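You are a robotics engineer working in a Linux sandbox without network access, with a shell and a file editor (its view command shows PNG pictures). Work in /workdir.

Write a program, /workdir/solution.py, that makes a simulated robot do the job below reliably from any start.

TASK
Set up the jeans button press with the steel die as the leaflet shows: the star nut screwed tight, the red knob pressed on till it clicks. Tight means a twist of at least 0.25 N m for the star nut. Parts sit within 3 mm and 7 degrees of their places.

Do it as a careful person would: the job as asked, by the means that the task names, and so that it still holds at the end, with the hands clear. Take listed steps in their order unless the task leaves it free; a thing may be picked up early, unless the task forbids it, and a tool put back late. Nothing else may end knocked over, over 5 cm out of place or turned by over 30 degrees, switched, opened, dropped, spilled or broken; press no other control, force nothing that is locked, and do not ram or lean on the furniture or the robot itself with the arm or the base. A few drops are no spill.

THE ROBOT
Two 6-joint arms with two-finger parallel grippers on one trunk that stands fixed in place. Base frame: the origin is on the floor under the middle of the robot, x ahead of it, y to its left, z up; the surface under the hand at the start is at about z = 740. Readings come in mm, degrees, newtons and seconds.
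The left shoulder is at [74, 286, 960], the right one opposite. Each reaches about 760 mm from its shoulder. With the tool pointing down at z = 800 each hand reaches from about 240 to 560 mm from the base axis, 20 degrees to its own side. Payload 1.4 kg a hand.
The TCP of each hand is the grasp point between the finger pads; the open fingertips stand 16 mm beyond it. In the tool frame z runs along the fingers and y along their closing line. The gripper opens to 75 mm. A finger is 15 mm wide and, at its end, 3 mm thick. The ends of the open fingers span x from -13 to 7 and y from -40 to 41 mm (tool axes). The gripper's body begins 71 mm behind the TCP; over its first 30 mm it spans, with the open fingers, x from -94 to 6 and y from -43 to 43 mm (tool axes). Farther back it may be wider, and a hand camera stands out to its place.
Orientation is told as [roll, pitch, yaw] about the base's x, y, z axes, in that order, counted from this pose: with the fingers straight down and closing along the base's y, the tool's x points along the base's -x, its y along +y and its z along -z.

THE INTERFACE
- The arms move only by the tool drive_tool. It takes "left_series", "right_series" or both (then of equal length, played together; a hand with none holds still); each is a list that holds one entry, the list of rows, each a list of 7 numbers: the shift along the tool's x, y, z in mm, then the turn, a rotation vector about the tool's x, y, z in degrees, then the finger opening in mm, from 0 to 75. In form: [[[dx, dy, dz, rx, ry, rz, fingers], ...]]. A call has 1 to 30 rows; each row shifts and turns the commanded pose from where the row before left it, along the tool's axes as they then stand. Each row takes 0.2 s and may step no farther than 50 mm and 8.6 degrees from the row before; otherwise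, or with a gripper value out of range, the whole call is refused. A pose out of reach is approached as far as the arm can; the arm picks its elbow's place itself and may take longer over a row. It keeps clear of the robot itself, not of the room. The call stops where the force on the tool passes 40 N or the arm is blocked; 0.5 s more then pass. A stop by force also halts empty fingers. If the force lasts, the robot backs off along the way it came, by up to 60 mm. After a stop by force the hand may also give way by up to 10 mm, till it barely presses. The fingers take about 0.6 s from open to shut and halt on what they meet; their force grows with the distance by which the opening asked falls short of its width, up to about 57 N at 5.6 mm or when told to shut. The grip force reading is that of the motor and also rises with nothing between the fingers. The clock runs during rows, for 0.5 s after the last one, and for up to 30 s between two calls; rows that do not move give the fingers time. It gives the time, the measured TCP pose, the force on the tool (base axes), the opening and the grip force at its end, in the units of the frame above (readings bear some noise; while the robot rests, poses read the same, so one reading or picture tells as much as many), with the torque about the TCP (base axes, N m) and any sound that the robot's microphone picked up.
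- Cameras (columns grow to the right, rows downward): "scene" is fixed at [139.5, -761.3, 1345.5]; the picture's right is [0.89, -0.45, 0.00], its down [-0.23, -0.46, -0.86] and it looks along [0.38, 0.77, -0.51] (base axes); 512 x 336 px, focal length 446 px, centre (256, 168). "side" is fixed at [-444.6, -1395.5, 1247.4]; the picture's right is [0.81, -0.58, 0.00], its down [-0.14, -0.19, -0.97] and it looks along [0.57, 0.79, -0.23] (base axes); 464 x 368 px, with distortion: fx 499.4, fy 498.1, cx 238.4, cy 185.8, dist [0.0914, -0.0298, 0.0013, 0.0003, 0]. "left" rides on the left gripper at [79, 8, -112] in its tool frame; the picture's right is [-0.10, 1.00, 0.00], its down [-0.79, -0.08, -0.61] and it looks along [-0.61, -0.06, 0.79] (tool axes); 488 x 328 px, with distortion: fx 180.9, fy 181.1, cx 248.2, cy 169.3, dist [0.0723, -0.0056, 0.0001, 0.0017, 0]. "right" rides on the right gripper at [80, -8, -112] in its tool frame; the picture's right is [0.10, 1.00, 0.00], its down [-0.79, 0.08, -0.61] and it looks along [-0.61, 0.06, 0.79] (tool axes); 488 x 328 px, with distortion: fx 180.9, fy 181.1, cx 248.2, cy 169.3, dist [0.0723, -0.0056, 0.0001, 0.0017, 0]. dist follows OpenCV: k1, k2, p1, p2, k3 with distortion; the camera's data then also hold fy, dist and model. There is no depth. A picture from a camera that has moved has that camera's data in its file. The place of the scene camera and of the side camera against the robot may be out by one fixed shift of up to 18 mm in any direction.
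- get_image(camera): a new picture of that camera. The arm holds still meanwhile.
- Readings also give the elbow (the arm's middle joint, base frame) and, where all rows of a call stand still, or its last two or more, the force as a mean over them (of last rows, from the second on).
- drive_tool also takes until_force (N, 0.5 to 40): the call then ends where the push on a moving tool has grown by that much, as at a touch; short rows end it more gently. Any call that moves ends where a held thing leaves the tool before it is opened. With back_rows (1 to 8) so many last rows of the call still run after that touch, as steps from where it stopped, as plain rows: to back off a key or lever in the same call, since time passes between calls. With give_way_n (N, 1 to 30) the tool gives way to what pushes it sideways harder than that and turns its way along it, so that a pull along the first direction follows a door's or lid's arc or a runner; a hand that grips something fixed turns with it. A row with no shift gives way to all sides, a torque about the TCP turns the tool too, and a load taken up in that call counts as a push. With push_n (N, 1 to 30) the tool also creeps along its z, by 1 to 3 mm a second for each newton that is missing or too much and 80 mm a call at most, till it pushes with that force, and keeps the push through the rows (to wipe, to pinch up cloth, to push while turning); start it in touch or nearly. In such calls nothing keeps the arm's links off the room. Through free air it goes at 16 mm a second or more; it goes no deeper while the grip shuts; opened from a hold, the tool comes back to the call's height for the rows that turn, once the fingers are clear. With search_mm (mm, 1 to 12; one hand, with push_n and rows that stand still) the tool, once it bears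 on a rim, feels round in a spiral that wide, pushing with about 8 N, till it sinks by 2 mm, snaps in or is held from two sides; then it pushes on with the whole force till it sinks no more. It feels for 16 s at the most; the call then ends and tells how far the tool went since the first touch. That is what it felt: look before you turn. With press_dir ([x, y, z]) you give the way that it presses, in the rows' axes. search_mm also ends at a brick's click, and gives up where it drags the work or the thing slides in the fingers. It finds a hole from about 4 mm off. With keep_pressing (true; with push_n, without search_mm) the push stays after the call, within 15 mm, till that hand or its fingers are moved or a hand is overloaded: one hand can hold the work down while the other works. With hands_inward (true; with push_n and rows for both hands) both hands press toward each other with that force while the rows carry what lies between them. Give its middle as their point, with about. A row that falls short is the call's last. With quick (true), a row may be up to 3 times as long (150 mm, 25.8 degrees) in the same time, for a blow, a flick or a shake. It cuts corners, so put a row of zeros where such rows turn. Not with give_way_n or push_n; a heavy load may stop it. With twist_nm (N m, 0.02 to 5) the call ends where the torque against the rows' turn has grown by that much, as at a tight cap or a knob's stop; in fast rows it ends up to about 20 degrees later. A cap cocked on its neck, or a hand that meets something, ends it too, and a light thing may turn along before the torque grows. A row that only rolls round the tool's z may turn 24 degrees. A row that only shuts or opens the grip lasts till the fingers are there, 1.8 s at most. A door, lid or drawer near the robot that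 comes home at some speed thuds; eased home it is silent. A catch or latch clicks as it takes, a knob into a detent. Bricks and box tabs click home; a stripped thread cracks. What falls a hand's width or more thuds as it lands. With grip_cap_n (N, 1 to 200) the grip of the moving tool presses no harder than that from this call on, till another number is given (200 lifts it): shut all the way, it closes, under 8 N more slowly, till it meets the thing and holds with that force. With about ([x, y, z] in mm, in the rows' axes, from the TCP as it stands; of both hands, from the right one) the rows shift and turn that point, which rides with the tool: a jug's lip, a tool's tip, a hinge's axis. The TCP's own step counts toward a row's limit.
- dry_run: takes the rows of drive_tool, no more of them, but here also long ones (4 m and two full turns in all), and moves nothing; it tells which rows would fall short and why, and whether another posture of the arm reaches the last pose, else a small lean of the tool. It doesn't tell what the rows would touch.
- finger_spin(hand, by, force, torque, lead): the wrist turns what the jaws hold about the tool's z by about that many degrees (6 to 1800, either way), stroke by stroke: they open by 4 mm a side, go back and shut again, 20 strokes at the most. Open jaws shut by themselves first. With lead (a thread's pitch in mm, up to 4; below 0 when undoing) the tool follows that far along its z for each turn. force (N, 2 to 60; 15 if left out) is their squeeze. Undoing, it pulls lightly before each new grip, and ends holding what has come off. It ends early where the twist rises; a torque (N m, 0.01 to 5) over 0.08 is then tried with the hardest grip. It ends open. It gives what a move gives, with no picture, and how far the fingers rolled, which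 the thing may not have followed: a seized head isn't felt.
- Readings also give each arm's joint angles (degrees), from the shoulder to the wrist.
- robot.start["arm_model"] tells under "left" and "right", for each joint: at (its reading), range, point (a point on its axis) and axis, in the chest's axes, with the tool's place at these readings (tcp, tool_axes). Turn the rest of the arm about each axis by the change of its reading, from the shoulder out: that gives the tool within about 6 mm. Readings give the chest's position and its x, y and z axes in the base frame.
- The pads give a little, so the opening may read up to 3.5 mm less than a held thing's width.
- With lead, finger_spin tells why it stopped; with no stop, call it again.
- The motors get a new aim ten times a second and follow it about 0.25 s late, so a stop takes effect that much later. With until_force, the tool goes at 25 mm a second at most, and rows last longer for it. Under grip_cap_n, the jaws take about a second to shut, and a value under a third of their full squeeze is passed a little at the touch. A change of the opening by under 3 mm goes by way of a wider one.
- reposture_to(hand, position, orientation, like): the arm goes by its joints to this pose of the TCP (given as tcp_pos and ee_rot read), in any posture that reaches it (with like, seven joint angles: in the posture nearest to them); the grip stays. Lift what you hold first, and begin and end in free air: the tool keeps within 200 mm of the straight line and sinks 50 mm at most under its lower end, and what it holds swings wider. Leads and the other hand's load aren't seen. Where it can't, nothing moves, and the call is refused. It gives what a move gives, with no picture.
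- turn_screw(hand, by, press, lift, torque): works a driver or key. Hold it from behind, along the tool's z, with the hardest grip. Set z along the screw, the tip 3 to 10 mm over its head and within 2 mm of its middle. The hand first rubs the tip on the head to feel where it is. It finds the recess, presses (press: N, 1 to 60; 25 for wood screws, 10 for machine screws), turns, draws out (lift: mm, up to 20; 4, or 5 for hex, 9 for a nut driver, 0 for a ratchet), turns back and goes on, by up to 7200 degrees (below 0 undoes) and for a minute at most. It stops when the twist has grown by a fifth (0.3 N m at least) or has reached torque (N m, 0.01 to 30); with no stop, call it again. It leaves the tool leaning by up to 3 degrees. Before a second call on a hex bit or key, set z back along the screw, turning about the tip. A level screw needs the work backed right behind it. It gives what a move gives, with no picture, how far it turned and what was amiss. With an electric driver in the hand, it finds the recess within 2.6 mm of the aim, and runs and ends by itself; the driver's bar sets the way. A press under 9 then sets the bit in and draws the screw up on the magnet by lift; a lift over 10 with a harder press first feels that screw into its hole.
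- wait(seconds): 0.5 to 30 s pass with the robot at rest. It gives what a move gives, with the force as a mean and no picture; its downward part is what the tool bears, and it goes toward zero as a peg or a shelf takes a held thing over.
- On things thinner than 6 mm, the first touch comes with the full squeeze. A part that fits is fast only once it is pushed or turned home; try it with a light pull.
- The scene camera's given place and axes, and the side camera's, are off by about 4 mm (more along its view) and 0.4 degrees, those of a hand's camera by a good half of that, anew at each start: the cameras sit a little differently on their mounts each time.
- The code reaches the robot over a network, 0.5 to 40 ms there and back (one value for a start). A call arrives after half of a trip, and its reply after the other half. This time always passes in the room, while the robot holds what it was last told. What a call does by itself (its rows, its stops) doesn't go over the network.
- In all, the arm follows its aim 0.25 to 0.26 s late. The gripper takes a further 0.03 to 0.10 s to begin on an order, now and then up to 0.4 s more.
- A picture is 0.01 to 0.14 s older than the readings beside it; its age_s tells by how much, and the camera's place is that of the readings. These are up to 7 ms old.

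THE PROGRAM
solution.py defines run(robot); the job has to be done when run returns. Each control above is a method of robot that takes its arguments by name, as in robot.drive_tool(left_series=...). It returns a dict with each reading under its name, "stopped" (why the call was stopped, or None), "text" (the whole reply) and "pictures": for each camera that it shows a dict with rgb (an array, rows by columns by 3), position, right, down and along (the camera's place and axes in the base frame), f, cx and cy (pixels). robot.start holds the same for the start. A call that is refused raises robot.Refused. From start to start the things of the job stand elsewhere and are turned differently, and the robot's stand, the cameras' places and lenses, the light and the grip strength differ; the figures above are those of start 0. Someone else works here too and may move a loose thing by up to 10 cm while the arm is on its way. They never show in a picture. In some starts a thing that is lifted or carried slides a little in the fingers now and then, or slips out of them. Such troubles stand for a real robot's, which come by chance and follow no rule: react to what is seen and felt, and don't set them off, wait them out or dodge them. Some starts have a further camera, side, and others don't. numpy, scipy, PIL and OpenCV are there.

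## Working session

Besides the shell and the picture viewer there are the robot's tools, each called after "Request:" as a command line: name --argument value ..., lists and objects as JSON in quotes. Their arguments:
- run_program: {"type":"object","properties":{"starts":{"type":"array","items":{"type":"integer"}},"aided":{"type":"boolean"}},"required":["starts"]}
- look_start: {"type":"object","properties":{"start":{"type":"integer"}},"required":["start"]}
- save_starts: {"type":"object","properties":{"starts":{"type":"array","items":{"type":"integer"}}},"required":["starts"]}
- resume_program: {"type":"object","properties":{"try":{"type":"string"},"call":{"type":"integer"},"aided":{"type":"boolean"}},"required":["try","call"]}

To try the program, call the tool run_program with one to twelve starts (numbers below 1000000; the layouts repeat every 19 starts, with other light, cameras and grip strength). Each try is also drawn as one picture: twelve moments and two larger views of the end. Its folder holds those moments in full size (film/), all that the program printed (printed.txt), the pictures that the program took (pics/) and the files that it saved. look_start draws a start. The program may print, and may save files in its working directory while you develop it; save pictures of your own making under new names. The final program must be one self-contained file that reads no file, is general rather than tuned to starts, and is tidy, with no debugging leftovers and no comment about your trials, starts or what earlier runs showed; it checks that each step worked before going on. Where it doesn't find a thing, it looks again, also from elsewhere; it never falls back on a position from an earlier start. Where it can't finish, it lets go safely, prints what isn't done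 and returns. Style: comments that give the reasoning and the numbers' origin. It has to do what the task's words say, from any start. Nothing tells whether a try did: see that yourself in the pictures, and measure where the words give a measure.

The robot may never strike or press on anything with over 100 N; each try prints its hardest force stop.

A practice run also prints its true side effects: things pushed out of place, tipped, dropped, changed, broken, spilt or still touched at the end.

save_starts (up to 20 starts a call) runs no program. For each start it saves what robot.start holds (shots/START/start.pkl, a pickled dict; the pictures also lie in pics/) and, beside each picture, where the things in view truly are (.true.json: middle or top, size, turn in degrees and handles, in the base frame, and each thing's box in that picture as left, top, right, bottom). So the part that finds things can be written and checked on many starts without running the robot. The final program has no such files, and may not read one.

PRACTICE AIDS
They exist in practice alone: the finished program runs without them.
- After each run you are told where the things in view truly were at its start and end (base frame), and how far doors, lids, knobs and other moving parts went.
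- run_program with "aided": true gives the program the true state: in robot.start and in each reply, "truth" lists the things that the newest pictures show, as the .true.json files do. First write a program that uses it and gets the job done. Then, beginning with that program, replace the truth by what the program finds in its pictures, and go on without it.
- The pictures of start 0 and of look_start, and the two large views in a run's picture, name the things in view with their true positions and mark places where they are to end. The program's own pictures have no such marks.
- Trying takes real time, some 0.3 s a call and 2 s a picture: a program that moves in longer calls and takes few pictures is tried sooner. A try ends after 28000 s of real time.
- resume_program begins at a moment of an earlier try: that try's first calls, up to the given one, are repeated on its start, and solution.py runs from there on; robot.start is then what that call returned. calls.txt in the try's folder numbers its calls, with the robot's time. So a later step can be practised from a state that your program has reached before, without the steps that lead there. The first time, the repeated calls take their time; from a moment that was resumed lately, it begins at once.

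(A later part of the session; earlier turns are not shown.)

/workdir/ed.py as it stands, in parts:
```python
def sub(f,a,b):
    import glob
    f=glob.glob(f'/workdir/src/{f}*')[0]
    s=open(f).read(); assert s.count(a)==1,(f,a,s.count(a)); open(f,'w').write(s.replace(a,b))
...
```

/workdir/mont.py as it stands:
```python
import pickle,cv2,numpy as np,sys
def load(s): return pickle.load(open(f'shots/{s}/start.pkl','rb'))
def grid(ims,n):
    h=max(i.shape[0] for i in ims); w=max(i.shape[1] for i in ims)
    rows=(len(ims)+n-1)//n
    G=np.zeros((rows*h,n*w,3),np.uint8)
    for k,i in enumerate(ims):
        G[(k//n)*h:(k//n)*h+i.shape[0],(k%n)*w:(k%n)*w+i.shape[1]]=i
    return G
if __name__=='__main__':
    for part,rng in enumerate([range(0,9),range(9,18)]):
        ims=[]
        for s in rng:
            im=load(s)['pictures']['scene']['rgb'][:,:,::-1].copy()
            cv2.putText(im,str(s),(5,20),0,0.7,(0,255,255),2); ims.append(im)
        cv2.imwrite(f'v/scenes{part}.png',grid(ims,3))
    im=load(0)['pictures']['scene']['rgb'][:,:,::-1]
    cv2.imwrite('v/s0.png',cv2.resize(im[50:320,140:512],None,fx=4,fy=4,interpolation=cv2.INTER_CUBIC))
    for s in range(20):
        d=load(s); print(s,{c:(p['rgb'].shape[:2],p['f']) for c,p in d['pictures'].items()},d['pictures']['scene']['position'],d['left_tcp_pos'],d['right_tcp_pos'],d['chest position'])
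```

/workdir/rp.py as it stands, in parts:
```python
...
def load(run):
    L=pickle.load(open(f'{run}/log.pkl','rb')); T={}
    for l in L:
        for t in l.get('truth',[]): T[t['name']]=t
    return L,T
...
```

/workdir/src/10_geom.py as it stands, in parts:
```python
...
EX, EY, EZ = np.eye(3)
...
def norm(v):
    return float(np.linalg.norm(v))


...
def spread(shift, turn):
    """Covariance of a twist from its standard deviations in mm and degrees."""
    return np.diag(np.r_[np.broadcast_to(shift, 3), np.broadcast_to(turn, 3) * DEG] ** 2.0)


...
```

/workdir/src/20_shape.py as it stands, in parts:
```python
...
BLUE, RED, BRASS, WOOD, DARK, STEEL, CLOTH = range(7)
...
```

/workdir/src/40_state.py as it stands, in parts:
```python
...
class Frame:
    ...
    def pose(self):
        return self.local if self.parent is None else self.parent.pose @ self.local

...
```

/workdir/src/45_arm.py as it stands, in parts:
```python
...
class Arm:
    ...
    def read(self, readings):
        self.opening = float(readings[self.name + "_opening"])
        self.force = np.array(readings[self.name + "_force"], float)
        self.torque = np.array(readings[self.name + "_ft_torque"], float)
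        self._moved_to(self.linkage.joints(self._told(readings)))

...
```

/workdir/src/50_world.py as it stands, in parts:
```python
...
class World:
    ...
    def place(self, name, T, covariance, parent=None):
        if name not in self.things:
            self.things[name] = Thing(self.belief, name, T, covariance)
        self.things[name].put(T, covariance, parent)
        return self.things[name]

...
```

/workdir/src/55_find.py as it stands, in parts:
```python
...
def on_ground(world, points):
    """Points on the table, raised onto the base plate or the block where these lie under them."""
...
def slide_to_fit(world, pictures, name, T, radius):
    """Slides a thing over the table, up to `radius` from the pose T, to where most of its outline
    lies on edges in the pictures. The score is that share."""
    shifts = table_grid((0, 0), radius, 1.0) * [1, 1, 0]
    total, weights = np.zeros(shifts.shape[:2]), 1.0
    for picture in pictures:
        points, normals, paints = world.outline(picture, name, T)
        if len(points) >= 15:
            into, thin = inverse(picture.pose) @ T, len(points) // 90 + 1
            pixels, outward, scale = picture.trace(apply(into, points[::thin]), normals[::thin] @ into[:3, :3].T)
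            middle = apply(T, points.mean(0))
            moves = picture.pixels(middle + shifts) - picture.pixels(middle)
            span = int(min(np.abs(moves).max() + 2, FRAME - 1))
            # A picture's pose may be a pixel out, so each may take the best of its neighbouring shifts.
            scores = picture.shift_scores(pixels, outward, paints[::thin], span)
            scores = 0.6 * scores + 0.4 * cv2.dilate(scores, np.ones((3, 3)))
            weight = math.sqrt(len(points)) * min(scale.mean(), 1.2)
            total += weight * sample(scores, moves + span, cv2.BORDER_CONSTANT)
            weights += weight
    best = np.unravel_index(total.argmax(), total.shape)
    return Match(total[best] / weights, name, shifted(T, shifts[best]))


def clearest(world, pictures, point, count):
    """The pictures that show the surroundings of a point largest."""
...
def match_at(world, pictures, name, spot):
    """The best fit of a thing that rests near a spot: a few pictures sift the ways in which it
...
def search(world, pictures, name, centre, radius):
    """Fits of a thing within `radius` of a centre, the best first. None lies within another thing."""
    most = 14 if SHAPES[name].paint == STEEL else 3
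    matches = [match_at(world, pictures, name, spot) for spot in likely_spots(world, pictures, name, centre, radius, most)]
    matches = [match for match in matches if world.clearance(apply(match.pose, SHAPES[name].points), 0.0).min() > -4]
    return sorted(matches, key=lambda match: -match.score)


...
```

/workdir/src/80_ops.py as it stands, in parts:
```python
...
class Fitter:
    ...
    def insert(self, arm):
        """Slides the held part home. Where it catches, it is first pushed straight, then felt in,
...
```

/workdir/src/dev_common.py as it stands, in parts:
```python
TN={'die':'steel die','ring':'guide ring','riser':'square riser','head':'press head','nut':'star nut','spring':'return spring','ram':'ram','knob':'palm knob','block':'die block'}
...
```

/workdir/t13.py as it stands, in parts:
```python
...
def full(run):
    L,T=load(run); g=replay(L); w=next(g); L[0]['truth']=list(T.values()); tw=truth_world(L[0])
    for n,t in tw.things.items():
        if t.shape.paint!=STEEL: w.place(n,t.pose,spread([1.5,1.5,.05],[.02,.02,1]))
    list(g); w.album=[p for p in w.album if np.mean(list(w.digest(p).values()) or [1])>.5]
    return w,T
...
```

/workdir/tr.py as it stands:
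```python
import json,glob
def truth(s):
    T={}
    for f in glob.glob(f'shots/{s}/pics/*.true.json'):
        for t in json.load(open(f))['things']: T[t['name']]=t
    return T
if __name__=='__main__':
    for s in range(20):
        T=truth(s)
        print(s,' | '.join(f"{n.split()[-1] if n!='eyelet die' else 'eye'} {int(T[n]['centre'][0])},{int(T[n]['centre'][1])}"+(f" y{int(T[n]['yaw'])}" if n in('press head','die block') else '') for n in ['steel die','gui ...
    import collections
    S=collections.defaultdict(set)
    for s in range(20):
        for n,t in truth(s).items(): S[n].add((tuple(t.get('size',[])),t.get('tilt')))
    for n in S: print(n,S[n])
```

```bash
cd /workdir; cat src/80_ops.py src/90_run.py src/dev_common.py src/dev_run.py src/x1.py src/x2.py; cat ed.py rp.py t13.py par.sh
```

```text
# ----------------------------------------------------------------------------------------------
# Taking and fitting
# ----------------------------------------------------------------------------------------------
HOME = 2.0      # a part this near its depth (mm) is in; the task allows 3 and the cameras are good to 1


class Fitter:
    def __init__(self, driver):
        self.driver, self.world = driver, driver.world
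        self.spin = 0.0         # how the part in hand is to stand in its seat, of the ways that are alike

    def seat(self, name):
        return seat_of(self.world, name) @ upright((0, 0, 0), self.spin)

    def make_room(self, arm, tools):
        """Parks the other arm if it is near any of these poses of the tool."""
        if self.world.arm_clearance(arm, *arm.spheres(arm.joints_for(np.array(tools)))).min() < 35:
            self.driver.travel(self.world.other(arm), PARKED)

    def watch(self, arm, target):
        """Brings the other arm's camera to see a point across the working hand's own view."""
        world, other = self.world, self.world.other(arm)
        q, eyes, cost = viewpoints(world, other, target, (170, 210, 260, 330, 420), (25, 40, 55))
        if len(q):
            sights = unit(target - eyes)
            across = np.linalg.norm(cross(sights, unit((target - arm.camera.pose[:3, 3]) * [1, 1, 0])), axis=1)
            cost += (np.linalg.norm(target - eyes, axis=1) / 150 / across.clip(0.1)) ** 2
            screen, probes = Screen(arm, False), target + PROBES
            best = min(np.argsort(cost)[:40], key=lambda i: cost[i] + 6 * screen.hides(probes, eyes[i]).mean())
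            self.driver.travel(other, q[best])
            note("watch", norm(target - eyes[best]), sights[best], cost[best])  #dev

    def take(self, transfer):
        """Comes down on a part from above, looking again at each stage, and lifts it."""
        world, driver, arm = self.world, self.driver, transfer.arm
        thing, how = world.things[transfer.name], HANDLING[transfer.name]
        costs = resting_costs(world, arm, thing.name, thing.pose)[:, transfer.grip]
        hold = how.symmetries[costs.argmin()] @ how.tools[transfer.grip]
        self.make_room(arm, [thing.pose @ hold])
        arm.jaws = transfer.width + GAP
        driver.travel(arm, raised(arm, shifted(thing.pose @ hold, EZ * LIFT), CRUISE))
        thing.loosen(spread([1.5, 1.5, 0], [0, 0, 2]))
        for height, within in ((28, 4.0), (0, 1.5), (0, 1.5)):
            if driver.look(arm.name).get(thing.name, 1) < 0.6 * least_share(thing.name):
                raise Lost(f"the {thing.name} is no longer in its place")
            if height:
                driver.travel(arm, arm.joints_for(shifted(thing.pose @ hold, EZ * height)))
            driver.settle(arm, shifted(thing.pose @ hold, EZ * height), within)
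        note("grasp miss", twist_between(arm.pose, thing.pose @ hold)[:3], arm.name, LEANS[transfer.grip % len(LEANS)], arm.q)  #dev
        self.grip(arm, thing, hold, transfer.width)
        driver.nudge(arm, EZ * LIFT, pace=15)

    def grip(self, arm, thing, hold, width):
        before = inverse(arm.pose) @ thing.pose
        self.driver.set_jaws(arm, 0.0)
        if not 0.8 * width - 1 < arm.opening < width + 3:      # the pads give, and the nut has flutes
            raise Lost(f"the fingers closed to {arm.opening:.0f} mm on the {thing.name}")
        # The pads centre the part and turn its closing line onto theirs.
        pinch = apply(before @ hold, PINCH)
        turn = rot(cross((before @ hold)[:3, 1], EY))
        thing.put(pose(pinch * [1, 0, 1] - turn @ pinch, turn) @ before, spread(0.15, 0.3), arm)
        arm.held = thing
        self.allow_slide(thing, 0.7)

    @staticmethod
    def allow_slide(thing, amount):
        """A held part can shift along the pads and swing between them; the ball can also roll."""
        roll = 1.5 * (thing.name == "knob")
        lever = carried(thing.local[:3, 3] - PINCH)
        thing.loosen(amount ** 2 * lever @ spread([1, 0, 1], [roll, 1.5, roll]) @ lever.T)

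    def regard(self, arm):
        """Measures the held part with both hands' cameras. It counts as having slid only if that
        fits the pictures clearly better."""
        world, belief, thing = self.world, self.world.belief, arm.held
        pictures = [self.driver.shoot(each.name) for each in (arm, world.other(arm))]
        for picture in pictures:
            world.digest(picture, [name for name in FIT_ORDER if name != thing.name])
        x, P, trials = belief.x, belief.P, []
        before = thing.local  #dev
        for slide, handicap in ((0.25, 0.0), (2.5, 0.07), (7.0, 0.14)):
            belief.x, belief.P = x.copy(), P.copy()
            self.allow_slide(thing, slide)
            for picture in pictures:
                world.digest(picture, [thing.name])
            shares = [world.digest(picture, [thing.name], learn=False).get(thing.name) for picture in pictures]
            share = np.mean([share for share in shares if share is not None] or [0.0])
            trials.append((share - handicap, share, belief.x, belief.P))
        _, share, belief.x, belief.P = max(trials, key=lambda trial: trial[0])
        note("slid", np.array([t[1] for t in trials]), twist_between(before, thing.local) * [1, 1, 1, 57, 57, 57], thing.middle, tilt_of(thing.pose), truth_of(thing.name))  #dev
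        for picture in pictures:  #dev
            looked(world, picture, {})  #dev
        if share < 0.7 * least_share(thing.name):
            raise Stuck(f"the {thing.name} does not show in the fingers as it was taken")

    def miss(self, thing):
        """The twist at a held part's mouth that would bring it home."""
        mouth = pose(mouth_of(thing.name))
        return twist_between(thing.pose @ mouth, self.seat(thing.name) @ mouth)

    def carry_to_seat(self, transfer):
        world, arm = self.world, transfer.arm
        thing, how = arm.held, HANDLING[transfer.name]
        costs = seating_costs(world, arm, thing.name)[:, transfer.grip]
        placed = how.symmetries[costs.argmin()] @ how.tools[transfer.grip] @ thing.local
        if placed[2, 2] < 0:        # it is the same upside down, so call its other end the foot
            flip = how.symmetries[-1]
            placed = placed @ flip
            thing.put(thing.local @ flip, spread(0.3, 0.3), arm)
        self.spin = yaw_of(min(how.symmetries, key=lambda T: norm((T - placed)[:3, :3])))
        seat, stroke = self.seat(thing.name), SEATS[thing.name].stroke
        low, high = (shifted(seat, EZ * height) @ inverse(thing.local) for height in (0, stroke + HOVER))
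        self.make_room(arm, [low, high])
        self.driver.travel(arm, arm.joints_for(high))
        self.watch(arm, apply(seat, mouth_of(thing.name) + EZ * (stroke + 8)))

    def line_up(self, arm):
        """Brings the held part to 3 mm above its hole, measuring on the way down."""
        thing = arm.held
        for height, within in ((11, 1.5), (3, 0.7)):
            self.regard(arm)
            above = shifted(self.seat(thing.name), EZ * (SEATS[thing.name].stroke + height))
            self.driver.settle(arm, above @ inverse(thing.local), within, weights=(1, 1, 0.3))

    def lower(self, arm, depth):
        """Lowers the held part until it is `depth` above home or bears on something."""
        thing, behind = arm.held, 0.0
        # Friction holds the arm back by up to 7 mm; farther behind its aim, it bears on something.
        while -self.miss(thing)[2] > depth and behind < 10:
            miss = self.miss(thing)
            guided = SEATS[thing.name].stroke + miss[2] > 7
            step = np.clip(-miss[2], 3, 12) if guided else 3.0
            twist = miss * [0.8, 0.8, 0, 0.4, 0.4, 0.4] * (not guided) - [0, 0, step, 0, 0, 0]
            lever = arm.pose[:3, 3] - apply(thing.pose, mouth_of(thing.name))
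            self.driver.nudge(arm, carried(lever) @ twist, pace=6)
            behind = max(behind + step - (self.miss(thing)[2] - miss[2]), 0)
            note("down", self.miss(thing) * [1, 1, 1, 57, 57, 57], behind)  #dev

    def insert(self, arm):
        """Slides the held part home. Where it catches, it is first pushed straight, then felt in,
        and failing that drawn back and lined up afresh."""
        driver, thing = self.driver, arm.held

        def short():
            return -self.miss(thing)[2]

        for _ in range(4):
            self.line_up(arm)
            before = math.inf
            while short() < before - 2:
                before = short()
                self.lower(arm, 1.0)
                caught = short()
                driver.relax(arm, press=4.0)
                note("pressed", self.miss(thing) * [1, 1, 1, 57, 57, 57], arm.force)  #dev
                if short() > max(HOME, caught - 2):
                    down = arm.linkage.forward(arm.told)[0][:3, :3].T @ -EZ
                    driver.call(arm, [[0] * 7] * 3, push_n=8, search_mm=4, press_dir=down.tolist())
                    note("search", self.miss(thing) * [1, 1, 1, 57, 57, 57], arm.force)  #dev
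                driver.relax(arm)
                if short() < HOME:
                    self.regard(arm)       # the fingers may have gone on without the part
                    if short() < HOME:
                        return
            driver.nudge(arm, EZ * (SEATS[thing.name].stroke + 12 - short()), pace=8)
        raise Stuck(f"the {thing.name} does not go in")

    def let_go(self, arm, width):
        """Opens the fingers without a jolt and draws them up off the part."""
        driver, thing = self.driver, arm.held
        driver.relax(arm, press=SEATS[thing.name].weight)
        self.world.release(arm)
        driver.set_jaws(arm, width + GAP)

    def withdraw(self, arm, thing):
        driver = self.driver
        driver.nudge(arm, EZ * 30, pace=15)
        driver.look(arm.name)
        driver.look(self.world.other(arm).name)
        note("left", self.miss(thing) * [1, 1, 1, 57, 57, 57], truth_of(thing.name))  #dev

    def set_down(self, transfer):
        driver, arm = self.driver, transfer.arm
        thing, how = arm.held, HANDLING[transfer.name]
        costs = resting_costs(self.world, arm, thing.name, transfer.stop)[:, transfer.grip]
        wanted = transfer.stop @ how.symmetries[costs.argmin()] @ how.tools[transfer.grip]
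        stop = min(transfer.stop @ how.symmetries, key=lambda T: norm((T - wanted @ thing.local)[:3, :3]))
        self.make_room(arm, [wanted])
        driver.travel(arm, arm.joints_for(shifted(stop @ inverse(thing.local), EZ * HOVER)))
        self.watch(arm, thing.middle)
        self.regard(arm)
        driver.settle(arm, shifted(stop @ inverse(thing.local), EZ * 3), 1.5)
        driver.nudge(arm, EZ * -7, pace=3)
        self.let_go(arm, transfer.width)
        self.withdraw(arm, thing)

    def turn_nut(self, arm, by):
        """Turns the held nut by so many degrees (clockwise below zero) about the stud, pressing
        lightly. Gives how far it went and whether it ran up against a torque."""
        driver, axis, first = self.driver, seat_of(self.world, "nut"), arm.pose

        def arc(angle):
            return [axis @ upright((0, 0, 0), a) @ inverse(axis) @ arm.pose for a in np.linspace(0, angle, 30)]

        def gone():
            return twist_between(first, arm.pose)[5] / DEG

        for _ in range(12):
            whole = driver.trace(arm, arc(by - gone()), turn=4.5, press=3.0, still=2, twist_nm=0.5)
            note("turn", whole, gone(), arm.force, arm.torque, arm.opening, truth_of("nut"))  #dev
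            if whole and arm.torque[2] < 0.25:
                break
            for step in range(30):
                driver.trace(arm, arc(-3), still=2)
                note("more", gone(), arm.force, arm.torque, arm.opening)  #dev
                if arm.torque[2] > 1.2:
                    return gone(), True
                if step > 0 and arm.torque[2] < 0.2:
                    break
            if abs(gone()) > abs(by) - 15:
                break
        return gone(), False

    def screw(self, arm):
        world, driver, nut = self.world, self.driver, arm.held
        self.line_up(arm)
        self.lower(arm, SEATS["nut"].stroke - 2)
        driver.relax(arm, press=3.0)
        note("pressed", self.miss(nut) * [1, 1, 1, 57, 57, 57], arm.force)  #dev
        driver.travel(world.other(arm), PARKED)
        seat = seat_of(world, "nut")
        outward = heading(seat[:3, 3] - arm.linkage.foot)
        start, lean, span = plan_strokes(world, arm)
        note("strokes", start, lean, span)  #dev
        total, tight = self.turn_nut(arm, -90)
        z = arm.pose[2, 3]
        driver.relax(arm, press=-4.0)
        note("pull", arm.pose[2, 3] - z, arm.force)  #dev
        while not tight and total > -2600:
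            self.let_go(arm, 46)
            height = max(SEATS["nut"].stroke + total / 360 * 1.5, 0)
            now, leaning = facing(arm.pose)
            way = np.linspace([wrap(now - outward), leaning], [wrap(start - outward), lean], 30)
            tools = [pose(seat[:3, 3] + EZ * (height + 15), tool_axes(outward + a, b)) @ pose(-PINCH) for a, b in way]
            driver.trace(arm, [arm.pose, *tools])
            driver.look(arm.name, ["base", "head", "riser", "block", "nut"])
            note("nut", total, height, self.miss(nut)[:3], truth_of("nut"))  #dev
            driver.settle(arm, tools[-1], 1.5)
            self.grip(arm, nut, inverse(nut.pose) @ tools[-1], 44)
            gone, tight = self.turn_nut(arm, -span)
            total += gone
        note("tight", total)  #dev
        self.let_go(arm, 46)
        self.withdraw(arm, nut)

    def fit(self, name):
        """One leg of a part's way. Tells whether the part is now in its seat."""
        transfer = plan_transfer(self.world, name)
        arm = transfer.arm
        self.take(transfer)
        if transfer.stop is not None:
            self.set_down(transfer)
            return False
        self.carry_to_seat(transfer)
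        if name == "nut":
            self.screw(arm)
            return True
        self.insert(arm)
        if name == "knob":
            self.driver.relax(arm, press=10.0)
        self.let_go(arm, transfer.width)
        self.withdraw(arm, self.world.things[name])
        return True


def run(robot):
    pass
TN={'die':'steel die','ring':'guide ring','riser':'square riser','head':'press head','nut':'star nut','spring':'return spring','ram':'ram','knob':'palm knob','block':'die block'}
def true_pose(n,t):
    R=rot(EZ*(t['yaw']+90)*DEG)@rot(EY*t['tilt']*DEG)
    return pose(np.array(t['centre'])-R@[0,0,t['size'][2]/2],R) if t['tilt'] else upright(t['centre'][:2]+[t['foot_top_z'][0]],t['yaw']+90)
def overlay(w,pic,z=2):
    im=cv2.resize(pic.rgb[:,:,::-1],None,fx=z,fy=z,interpolation=cv2.INTER_CUBIC)
    for n,t in w.things.items():
        P=w.outline(pic,n,t.pose)[0]
        for u in pic.project(apply(inverse(pic.pose)@t.pose,P)): cv2.circle(im,tuple(np.rint(((u+.5)*z-.5)*16).astype(int)),8,(0,255,0),-1,cv2.LINE_AA,4)
    return im
import pickle,os,time
np.set_printoptions(precision=2,suppress=True,linewidth=200)
DEV={'log':[],'n':0,'truth':{}}
def fmt(a): return round(float(a),2) if isinstance(a,(float,np.floating)) else a
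def note(*a):
    with open('notes.txt','a') as f: print(f"[{DEV['n']}]",*map(fmt,a),file=f)
def looked(w,pic,shares):
    os.makedirs('ov',exist_ok=True); cv2.imwrite(f"ov/{DEV['n']:03d}_{pic.camera}.jpg",overlay(w,pic))
    note('  look',pic.camera,' '.join(f'{k}:{v:.2f}' for k,v in shares.items()))
def truth_of(n):
    t=DEV['truth'].get(TN[n]); return t and (t['centre'],t['yaw'],t['tilt'],t['foot_top_z'],DEV['n']-t['n'])
KNOWN=('time_s','left_','right_','chest','truth','left joints allow','right joints allow')
class Spy:
    def __init__(s,r): s.r=r; s.start=r.start; s.Refused=r.Refused; s.keep('start',{},r.start)
    def keep(s,name,kw,l):
        DEV['log'].append({**l,'call':name,'kw':kw})
        for t in l.get('truth',[]): DEV['truth'][t['name']]={**t,'n':DEV['n']}
    def __getattr__(s,name):
        def f(**kw):
            l=getattr(s.r,name)(**kw); DEV['n']+=1; s.keep(name,kw,l)
            if name!='get_image':
                x=[t for t in l['text'].split('\n') if not t.startswith(KNOWN)]
                if x or l['stopped']: note('  TEXT',' / '.join(x).replace('; the commanded pose is now the measured one',' (reset)'))
            return l
        return f
_run=run
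def run(robot):
    t0=time.process_time()
    try: _run(Spy(robot))
    except Exception:
        import traceback; note(traceback.format_exc()); print('CRASH',traceback.format_exc()[-150:])
    finally:
        pickle.dump(DEV['log'],open('log.pkl','wb')); note('cpu',round(time.process_time()-t0),'calls',DEV['n'])
def truth_world(start):
    w=World(start); T={t['name']:t for t in start['truth']}; rng=np.random.default_rng(0)
    tp={n:true_pose(n,T[m]) for n,m in TN.items() if m in T}
    special={(506,-196):(465,-20),(447,-134):(465,-20),(436,-103):(415,30)}.get(tuple(map(int,T['die block']['centre'][:2])))
    tp['base']=upright([*special,740]) if special else tp['block']@pose([-15,145,0])
    for n in tp: w.place(n,twisted(tp[n],rng.normal(size=6)*[1,1,0,0,0,.01]),spread([2,2,.05],[.02,.02,1.5]))
    w.floor=ConvexHull([t.pose[:2,3] for t in w.things.values()]).equations
    for h in w.arms: w.measure_mount(w.stamp(Picture(h,start['pictures'][h])))
    return w
def survey(d):
    w=d.world; b=w.things['base'].middle
    for arm in w.arms.values(): d.travel(arm,PARKED)
    d.look('scene')
    for arm in w.arms.values():
        done=[]
        for k in range(5):
            q,eyes,cost=viewpoints(w,arm,b,(320,) if k<2 else (240,280),(40,55,70))
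            if not len(q): continue
            for e in done: cost+=3*np.exp(-np.linalg.norm(q-e,axis=1)/50)
            done.append(q[cost.argmin()]); d.travel(arm,done[-1]); d.look(arm.name)
        d.travel(arm,PARKED)
def refind(d,name):
    for c in ('scene','left','right'): d.shoot(c)
    t=DEV['truth'][TN[name]]; note('REFIND',name,t); T=true_pose(name,t)
    d.world.place(name,T,spread([2,2,.5],[.5,.5,1.5]))
def run(robot):
    w=truth_world(robot.start); d=Driver(robot,w); f=Fitter(d); survey(d)
    for name in SEATS:
        note('=====',name)
        for k in range(6):
            try:
                if f.fit(name): break
            except Stuck as e:
                note('EXC',repr(e))
                if not isinstance(e,Lost): return
                for arm in w.arms.values():
                    if arm.jaws==0: d.set_jaws(arm,55)
                    d.follow(arm,[raised(arm,shifted(arm.pose,EZ*30),CRUISE)])
                refind(d,name)
        else: return
def run(robot):
    st=robot.start; w=World(st); d=Driver(robot,w); s=Scout(d); first=[]
    for c in w.cameras:
        p=w.stamp(Picture(c,st['pictures'][c]))
        if c in w.arms: w.measure_mount(p)
        w.keep(p); first.append(p)
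    for arm in w.arms.values(): d.travel(arm,PARKED)
    s.find_base(first[::-1]); B=lambda *p: apply(w.things['base'].pose,p)
    t=DEV['truth'].get('leaflet')
    if t: w.place('leaflet',upright(t['centre'][:2]+[740],t['yaw']+90)@pose([-96.5,0,0],rot(-EY*54.5*DEG)),spread(1,1))
    for arm in w.arms.values():
        for k in range(2): s.visit(B(40,0,35),OVERVIEW,[arm])
    for p in ((60,200),(60,200),(150,0),(-90,0),(60,-220),(60,-220)): s.visit(B(*p,15),OVERVIEW)
    for n in ('die','spring','ram'):
        for k in range(2): s.visit(np.array(DEV['truth'][TN[n]]['centre']),CLOSE_UP)
def sub(f,a,b):
    import glob
    f=glob.glob(f'/workdir/src/{f}*')[0]
    s=open(f).read(); assert s.count(a)==1,(f,a,s.count(a)); open(f,'w').write(s.replace(a,b))
def between(f,a,b,new):
    import glob
    f=glob.glob(f'/workdir/src/{f}*')[0]
    s=open(f).read(); assert s.count(a)==1,(f,a,s.count(a)); i=s.index(a); j=s.index(b,i+1) if b else len(s); open(f,'w').write(s[:i]+new+s[j:])
exec(open('lib.py').read())
def load(run):
    L=pickle.load(open(f'{run}/log.pkl','rb')); T={}
    for l in L:
        for t in l.get('truth',[]): T[t['name']]=t
    return L,T
def replay(L):
    st=L[0]; w=World(st)
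    for c in w.cameras:
        p=w.stamp(Picture(c,st['pictures'][c]))
        if c in w.arms: w.measure_mount(p)
    yield w
    for i,l in enumerate(L[1:],1):
        if 'left_tcp_pos' in l:
            for a in w.arms.values(): a.read(l)
        if l['call']=='get_image':
            c=l['kw']['camera']; p=Picture(c,l['pictures'][c]); p.n=i
            if c in w.arms: w.arms[c].read_picture(p)
            w.stamp(p); p.shares=w.digest(p); w.keep(p); yield p
exec(open('rp.py').read()); exec(open('src/x1.py').read())
def full(run):
    L,T=load(run); g=replay(L); w=next(g); L[0]['truth']=list(T.values()); tw=truth_world(L[0])
    for n,t in tw.things.items():
        if t.shape.paint!=STEEL: w.place(n,t.pose,spread([1.5,1.5,.05],[.02,.02,1]))
    list(g); w.album=[p for p in w.album if np.mean(list(w.digest(p).values()) or [1])>.5]
    return w,T
if __name__=='__main__':
  rows=[]
  for run in sorted(glob.glob('runs/011_*')):
    w,T=full(run); ims=[]
    for n in ('die','spring','ram'):
        c=np.array(T[TN[n]]['centre'])
        for p in (clearest(w,w.album,c,5)*2)[:5]:
            u=p.pixels(c); im=cv2.getRectSubPix(p.rgb[:,:,::-1].copy(),(60,60) if n!='ram' else (100,100),tuple(map(float,u))); ims.append(cv2.resize(im,(120,120),interpolation=cv2.INTER_CUBIC))
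    rows.append(np.hstack(ims))
  cv2.imwrite('v/a.png',np.vstack(rows))
python3 $1 0 $2 $3 > o0.txt 2>&1 & python3 $1 1 $2 $3 > o1.txt 2>&1; wait; cat o0.txt o1.txt
```

```bash
cd /workdir; cat lib.py; cat t9.py; cat t16.py; cat t4.py; cat ov.py lg.py
```

```text
import os; os.environ['OMP_NUM_THREADS']='1'; os.environ['OPENBLAS_NUM_THREADS']='1'
import pickle,glob,sys,time
for f in sorted(glob.glob('/workdir/src/[0-9]*.py')): exec(compile(open(f).read(),f,'exec'))
from mont import grid
np.set_printoptions(precision=2,suppress=True,linewidth=200)
exec(open('/workdir/src/dev_common.py').read())
def note(*a): print(*[round(float(x),2) if isinstance(x,float) else x for x in a])
def looked(*a): pass
exec(open('rp.py').read())
for run in sorted(glob.glob('runs/011_*'))[int(sys.argv[1])::2]:
    L,T=load(run); g=replay(L); w=next(g); p=next(g); t0=time.time()
    m=search(w,[p],'base',(450,0),600)[0]; w.place('base',m.pose,spread([30,30,.05],[.02,.02,5])); w.digest(p)
    for k in range(10):
        if next(g,None) is None: break
    [w.restamp(p) for p in w.album]; o=[]; c=apply(w.things['base'].pose,[40,0,0])
    w.things.pop("base"); m=search(w,w.album,"base",c,100)[0]; o.append(f"base {m.score:.2f}"); w.place("base",m.pose,spread([3,3,.05],[.02,.02,3])); [w.digest(p) for p in w.album]
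    for n in FIT_ORDER[1:]:
        M=search(w,w.album,n,c,400); tc=np.array(T[TN[n]]['centre'])
        e=[norm(apply(m.pose,SHAPES[n].middle)-tc) for m in M]
        good=max([m.score for m,x in zip(M,e) if x<6] or [0]); bad=max([m.score for m,x in zip(M,e) if x>=6] or [0])
        o.append(f"{n} {good*100:.0f}/{bad*100:.0f}"+('!' if bad>=good else '')+(f" t{tilt_of(M[0].pose):.0f}" if M and tilt_of(M[0].pose)>1 else ''))
        if n=='head': o[-1]+=f" y{wrap(yaw_of(M[0].pose)-T[TN[n]]['yaw']-90):.0f}"
        w.place(n,M[0].pose if good>bad else true_pose(n,T[TN[n]]),spread([3,3,.05],[.02,.02,3]))
        for p in w.album: w.digest(p,[n])
    print(run[-2:],' | '.join(o),round(time.time()-t0),flush=True)
__name__='x'; exec(open('t13.py').read())
for run in sorted(glob.glob('runs/011_*'))[int(sys.argv[1])::2]:
    w,T=full(run); A=w.album; P,w.clutter=pickle.load(open(run+'/leaf.pkl','rb')); w.place('leaflet',P,spread(1,1)); first=A[:-6] if len(A)>14 else A[:7]
    t0=time.time(); o=[]
    for n in ('ram','spring','die'):
        c=np.array(T[TN[n]]['centre']); M=search(w,first,n,w.things['base'].middle,400); mid=[apply(m.pose,SHAPES[n].middle) for m in M]
        S=likely_spots(w,first,n,w.things['base'].middle,400,30); e=[norm((s-c)[:2]) for s in S]
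        good=[m for m,x in zip(M,mid) if norm(x-c)<7]; bad=[(m,x) for m,x in zip(M,mid) if norm(x-c)>=7]
        s=f"{n} #{np.argmin(e)} {good[0].score if good else 0:.2f} t{tilt_of(good[0].pose) if good else -1:.0f}"
        if bad:
            m,x=bad[0]; near=min([(t.shape.distance(apply(inverse(t.pose),x[None]))[0],k) for k,t in w.things.items()]+[(norm(x-T[TN[k]]['centre']),'T'+k) for k in ('ram','spring','die')])
            s+=f" bad {m.score:.2f} t{tilt_of(m.pose):.0f} {near[1]}{near[0]:.0f}"
        o.append(s); w.place(n,good[0].pose if good else true_pose(n,T[TN[n]]),spread(1,1))
    print(run[-2:],' | '.join(o),round(time.time()-t0))
exec(open('lib.py').read())
from tr import truth
exec(open('src/x1.py').read())
def note(*a): OUT.append(a[-1])
for s in range(19):
    st=pickle.load(open(f'shots/{s}/start.pkl','rb')); st['truth']=list(truth(s).values()); w=truth_world(st); t0=time.time(); o=[]
    for n in SEATS:
        OUT=[]
        try:
            t=plan_transfer(w,n); o.append(f"{n} {t.arm.name[0]}{LEANS[t.grip%72]} {OUT[-1]:.0f}"+('*' if t.stop is not None else ''))
        except Stuck: o.append(n+' FAIL')
        w.place(n,seat_of(w,n),spread(1,1))
    print(s,' | '.join(o),round(time.time()-t0,1))
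import sys,glob,cv2,os
from mont import grid
# ov.py run cols scale crop(x0,y0,x1,y1 or -) names...
run=sorted(glob.glob(f'runs/{sys.argv[1]}'))[0]; n=int(sys.argv[2]); sc=float(sys.argv[3]); ims=[]
for a in sys.argv[5:]:
    for f in sorted(glob.glob(f'{run}/ov/{a}*.jpg')):
        im=cv2.imread(f)
        if sys.argv[4]!='-': x0,y0,x1,y1=map(int,sys.argv[4].split(',')); im=im[y0:y1,x0:x1]
        im=cv2.resize(im,None,fx=sc,fy=sc,interpolation=cv2.INTER_AREA if sc<1 else cv2.INTER_CUBIC); cv2.putText(im,os.path.basename(f)[:-4],(5,16),0,0.5,(0,255,255),1); ims.append(im)
cv2.imwrite('v/a.png',grid(ims,n))
import pickle,sys,glob,numpy as np
L=pickle.load(open(sorted(glob.glob(f'runs/{sys.argv[1]}'))[0]+'/log.pkl','rb'))
for i in range(int(sys.argv[2]),min(len(L),int(sys.argv[3])+1)):
    l=L[i]
    if l['call']!='drive_tool': continue
    h=[k for k in l['kw'] if k.endswith('series')][0][:-7]; rows=np.array(l['kw'][h+'_series'][0])
    print(i,h[0],len(rows),rows[:,:6].sum(0).round(0),l[h+'_tcp_pos'],l[h+'_ee_rot'],'F',l[h+'_force'],l[h+'_opening'])
```

View /workdir/start0/pics/000_scene.png

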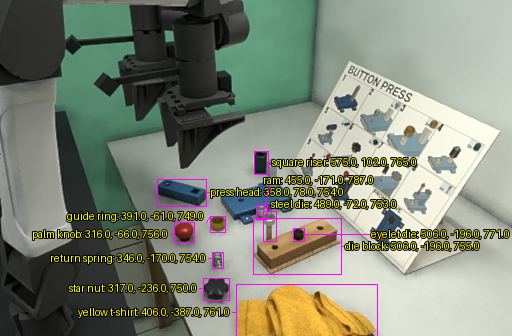

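```bash
cd /workdir; python3 - <<'E'
import re,glob
for r in sorted(glob.glob('runs/00[89]*')+glob.glob('runs/010*')):
    cur=None;o=[];on=False
    for l in open(r+'/notes.txt'):
        if '=====' in l: cur=l.split()[-1]
        if ' plan ' in l and 'stops' not in l: on=True; o.append('| '+cur)
        if 'grasp miss' in l or 'EXC' in l: on=False
        if on and 'look' in l:
            m=re.search(cur+r':([\d.]+)',l); o.append(m.group(1)[2:] if m else '-')
    print(r[5:],' '.join(o))
E
grep -n -B4 "EXC" runs/010_start8/notes.txt | cut -c1-200 | head -20; python3 - <<'E'
import sys; sys.path.insert(0,'/workdir')
from tr import truth
for s in range(19):
    T=truth(s); l=T.get('leaflet'); b=T['die block']; print(s,l and (l['centre'],l['yaw']),b['centre'][:2],b['yaw'])
E
```

```text
008_start1 | die 53 50 49 | ring 31 62 59 | riser 61 58 57 | head 70 62 57 | head 77 57 55 | nut 54 54 50 | nut 63 55 45 | nut 61 56 45 | nut 60 57 42 | nut 60 54 44 | nut 54 57 42
008_start14 | die 20 31 10 | die 49 31 45 | ring 88 67 44 | riser 55 44 43 | head 70 52 52 | nut 59 51 44 | nut 60 52 45 | nut 59 52 44 | nut 58 52 44 | nut 59 53 45 | nut 59 52 43
008_start8 | die 56 40 34 | ring 82 75 60 | riser 62 64 84 | head 85 82 71 | nut 57 34 28 | nut 55 34 30 | nut 55 37 29 | nut 56 34 27 | nut 55 36 31 | nut 57 37 30
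009_start1 | die 52 48 51 | ring 26 67 56 | riser 59 56 57 | head 72 60 59 | head 78 56 56 | nut 61 51 45 | nut 61 64 57 | nut 62 62 56 | nut 65 62 54 | nut 67 65 57 | nut 60 63 55
009_start8 | die 59 44 42 | ring 84 63 59
010_start1 | die 53 52 47 | ring 67 67 57 | riser 65 59 60 | head 70 66 61 | head 81 65 61 | nut 62 54 44 | spring 35 39 40
010_start8 | die 49 43 46 | ring 84 80 66 | riser 57 63 86 | head 88 81 79 | nut 63 42 29 | spring 38 48 44 | ram 69 64 70 | knob 58 27 21 | knob 56 33 40
274-[476] plan knob 2.29
275-[478]   look right base:0.91 head:0.56 block:0.92 riser:0.80 knob:0.58 nut:0.39 ring:0.80 spring:0.83 ram:0.48
276-[480]   look right base:0.92 head:0.63 block:0.86 riser:0.93 knob:0.27 ring:0.86 ram:0.75
277-[485]   look right base:0.79 block:0.75 riser:0.91 knob:0.21 ring:0.81 ram:0.56
278:[485] EXC Lost('the knob is no longer in its place')
0 None [506.0, -196.0] -84.0
1 ([633.0, 572.0, 873.0], -36.0) [527.0, 223.0] -45.0
2 None [480.0, -115.0] -90.0
3 None [480.0, -165.0] -90.0
4 ([565.0, 518.0, 873.0], -44.0) [456.0, 152.0] -45.0
5 None [480.0, -165.0] -90.0
6 None [480.0, -15.0] -90.0
7 None [480.0, -165.0] -90.0
8 None [480.0, -165.0] -90.0
9 None [480.0, -165.0] -90.0
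10 None [480.0, -65.0] -90.0
11 None [430.0, -165.0] -90.0
12 None [430.0, -165.0] -90.0
13 None [447.0, -134.0] -96.0
14 ([704.0, 62.0, 873.0], -86.0) [436.0, -103.0] -92.0
15 None [480.0, -115.0] -90.0
16 None [430.0, -165.0] -90.0
17 None [480.0, -115.0] -90.0
18 None [480.0, -165.0] -90.0
```

```bash
cd /workdir; python3 ov.py 010_start8 2 0.8 - 478 480 485; cp v/a.png v/b.png; grep -n -A3 "plan ring" runs/009_start1/notes.txt | cut -c1-160; n=$(grep -A1 "plan ring" runs/009_start1/notes.txt | tail -1 | sed 's/\[\([0-9]*\)\].*/\1/'); python3 ov.py 009_start1 1 0.9 - $(printf %03d $n)
```

```text
37:[56] plan ring 1.23
38-[58]   look left base:0.63 head:0.76 block:0.94 knob:0.50 nut:0.52 ring:0.26 die:0.71
39-[61]   look left base:0.64 block:0.97 knob:0.19 nut:0.46 ring:0.67 die:0.49
40-[68]   look left base:0.63 nut:0.46 ring:0.56 die:0.51
```

View /workdir/v/b.png

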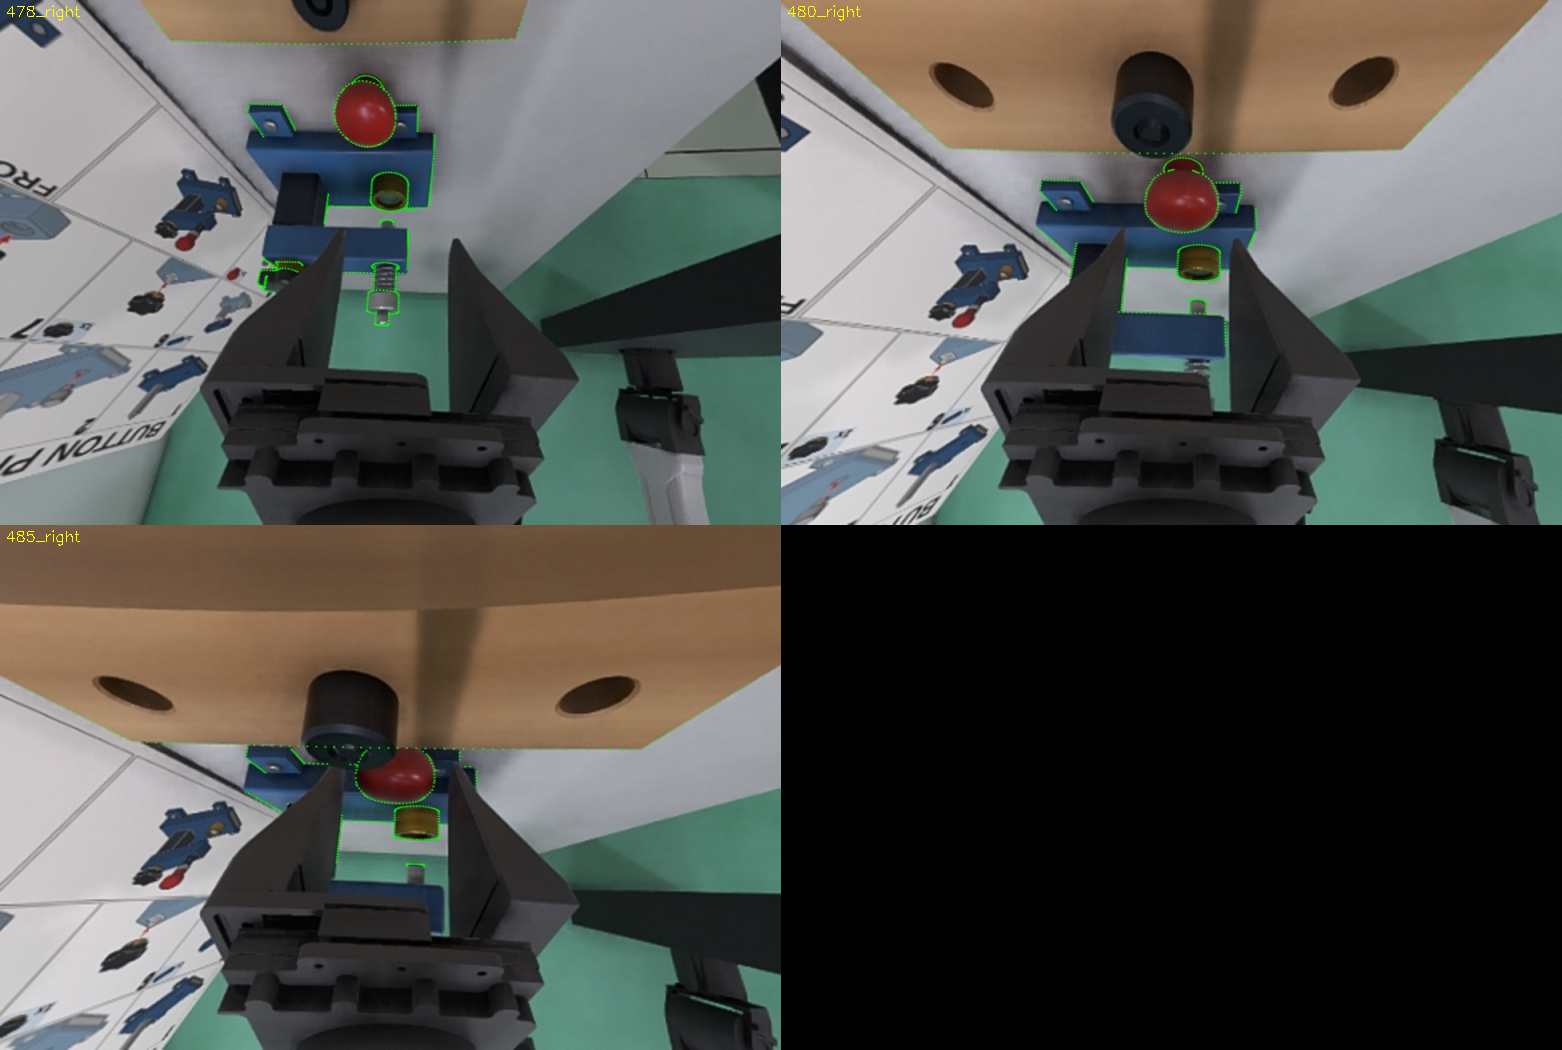

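View /workdir/v/a.png

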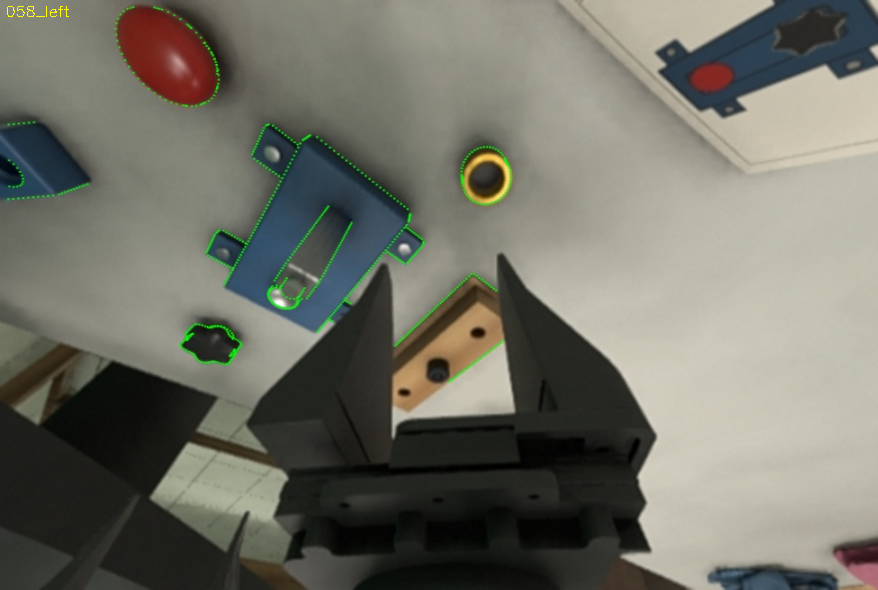

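```bash
cd /workdir; cat > t18.py <<'E'
__name__='x'; exec(open('t13.py').read())
for run in sorted(glob.glob('runs/011_*'))[int(sys.argv[1])::2]:
    w,T=full(run); A=w.album; P,w.clutter=pickle.load(open(run+'/leaf.pkl','rb')); w.place('leaflet',P,spread(1,1))
    t0=time.time(); o=[]
    for n in ('ram','spring','die'):
        c=np.array(T[TN[n]]['centre']); spot=on_ground(w,np.array([[c[0],c[1],740.]]))[0]
        M=[match_at(w,A,k,spot) for k in ('ram','spring','die')]
        o.append(n+': '+' '.join(f'{m.score*100:.0f}'+('*' if m.name==n else '') for m in M)+f" d{norm(clearest(w,A,c,1)[0].pose[:3,3]-c):.0f}")
    print(run[-2:],' | '.join(o),round(time.time()-t0))
E
sh par.sh t18.py
```

```text
19 ram: 56* 42 41 d137 | spring: 35 61* 45 d215 | die: 36 51 56* d238 14
21 ram: 56* 33 26 d187 | spring: 33 53* 43 d243 | die: 40 47 54* d235 7
23 ram: 56* 34 31 d193 | spring: 25 54* 40 d204 | die: 21 49 54* d240 6
28 ram: 64* 38 30 d181 | spring: 31 67* 43 d215 | die: 43 48 65* d241 7
30 ram: 62* 36 29 d191 | spring: 40 53* 41 d216 | die: 37 41 53* d213 7
34 ram: 63* 31 26 d184 | spring: 41 66* 43 d214 | die: 29 48 54* d221 6
20 ram: 65* 37 27 d189 | spring: 33 71* 45 d240 | die: 38 45 54* d239 9
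22 ram: 61* 41 31 d192 | spring: 34 63* 41 d218 | die: 39 49 53* d235 7
25 ram: 69* 39 31 d193 | spring: 25 57* 41 d224 | die: 27 46 56* d245 6
29 ram: 69* 39 31 d185 | spring: 31 70* 49 d238 | die: 31 40 55* d215 6
31 ram: 59* 31 28 d185 | spring: 36 76* 47 d246 | die: 45 52 51* d243 6
35 ram: 63* 37 28 d186 | spring: 35 63* 41 d215 | die: 31 55 59* d240 6
```

```bash
cd /workdir; python3 - <<'E'
from ed import *
sub('55','''        if len(points) >= 15:
            into, thin''','''        if name == "spring":        # its turns show as edges across its axis, which tells it from the die
            turns = points[np.abs(normals[:, 2]) < 0.01] * [0.4, 0.4, 1]
            points, normals = np.r_[points, turns], np.r_[normals, np.tile(EZ, (len(turns), 1))]
            paints = np.full(len(points), STEEL)
        if len(points) >= 15:
            into, thin''')
E
sh par.sh t18.py
```

```text
19 ram: 56* 37 41 d137 | spring: 35 51* 45 d215 | die: 36 47 56* d238 15
21 ram: 56* 27 26 d187 | spring: 33 46* 43 d243 | die: 40 44 54* d235 6
23 ram: 56* 31 31 d193 | spring: 25 45* 40 d204 | die: 21 46 54* d240 7
28 ram: 64* 30 30 d181 | spring: 31 58* 43 d215 | die: 43 42 65* d241 7
30 ram: 62* 28 29 d191 | spring: 40 46* 41 d216 | die: 37 40 53* d213 8
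34 ram: 63* 25 26 d184 | spring: 41 53* 43 d214 | die: 29 43 54* d221 7
20 ram: 65* 29 27 d189 | spring: 33 57* 45 d240 | die: 38 42 54* d239 10
22 ram: 61* 31 31 d192 | spring: 34 54* 41 d218 | die: 39 43 53* d235 7
25 ram: 69* 31 31 d193 | spring: 25 50* 41 d224 | die: 27 42 56* d245 6
29 ram: 69* 29 31 d185 | spring: 31 59* 49 d238 | die: 31 40 55* d215 7
31 ram: 59* 24 28 d185 | spring: 36 60* 47 d246 | die: 45 43 51* d243 7
35 ram: 63* 28 28 d186 | spring: 35 50* 41 d215 | die: 31 50 59* d240 6
```

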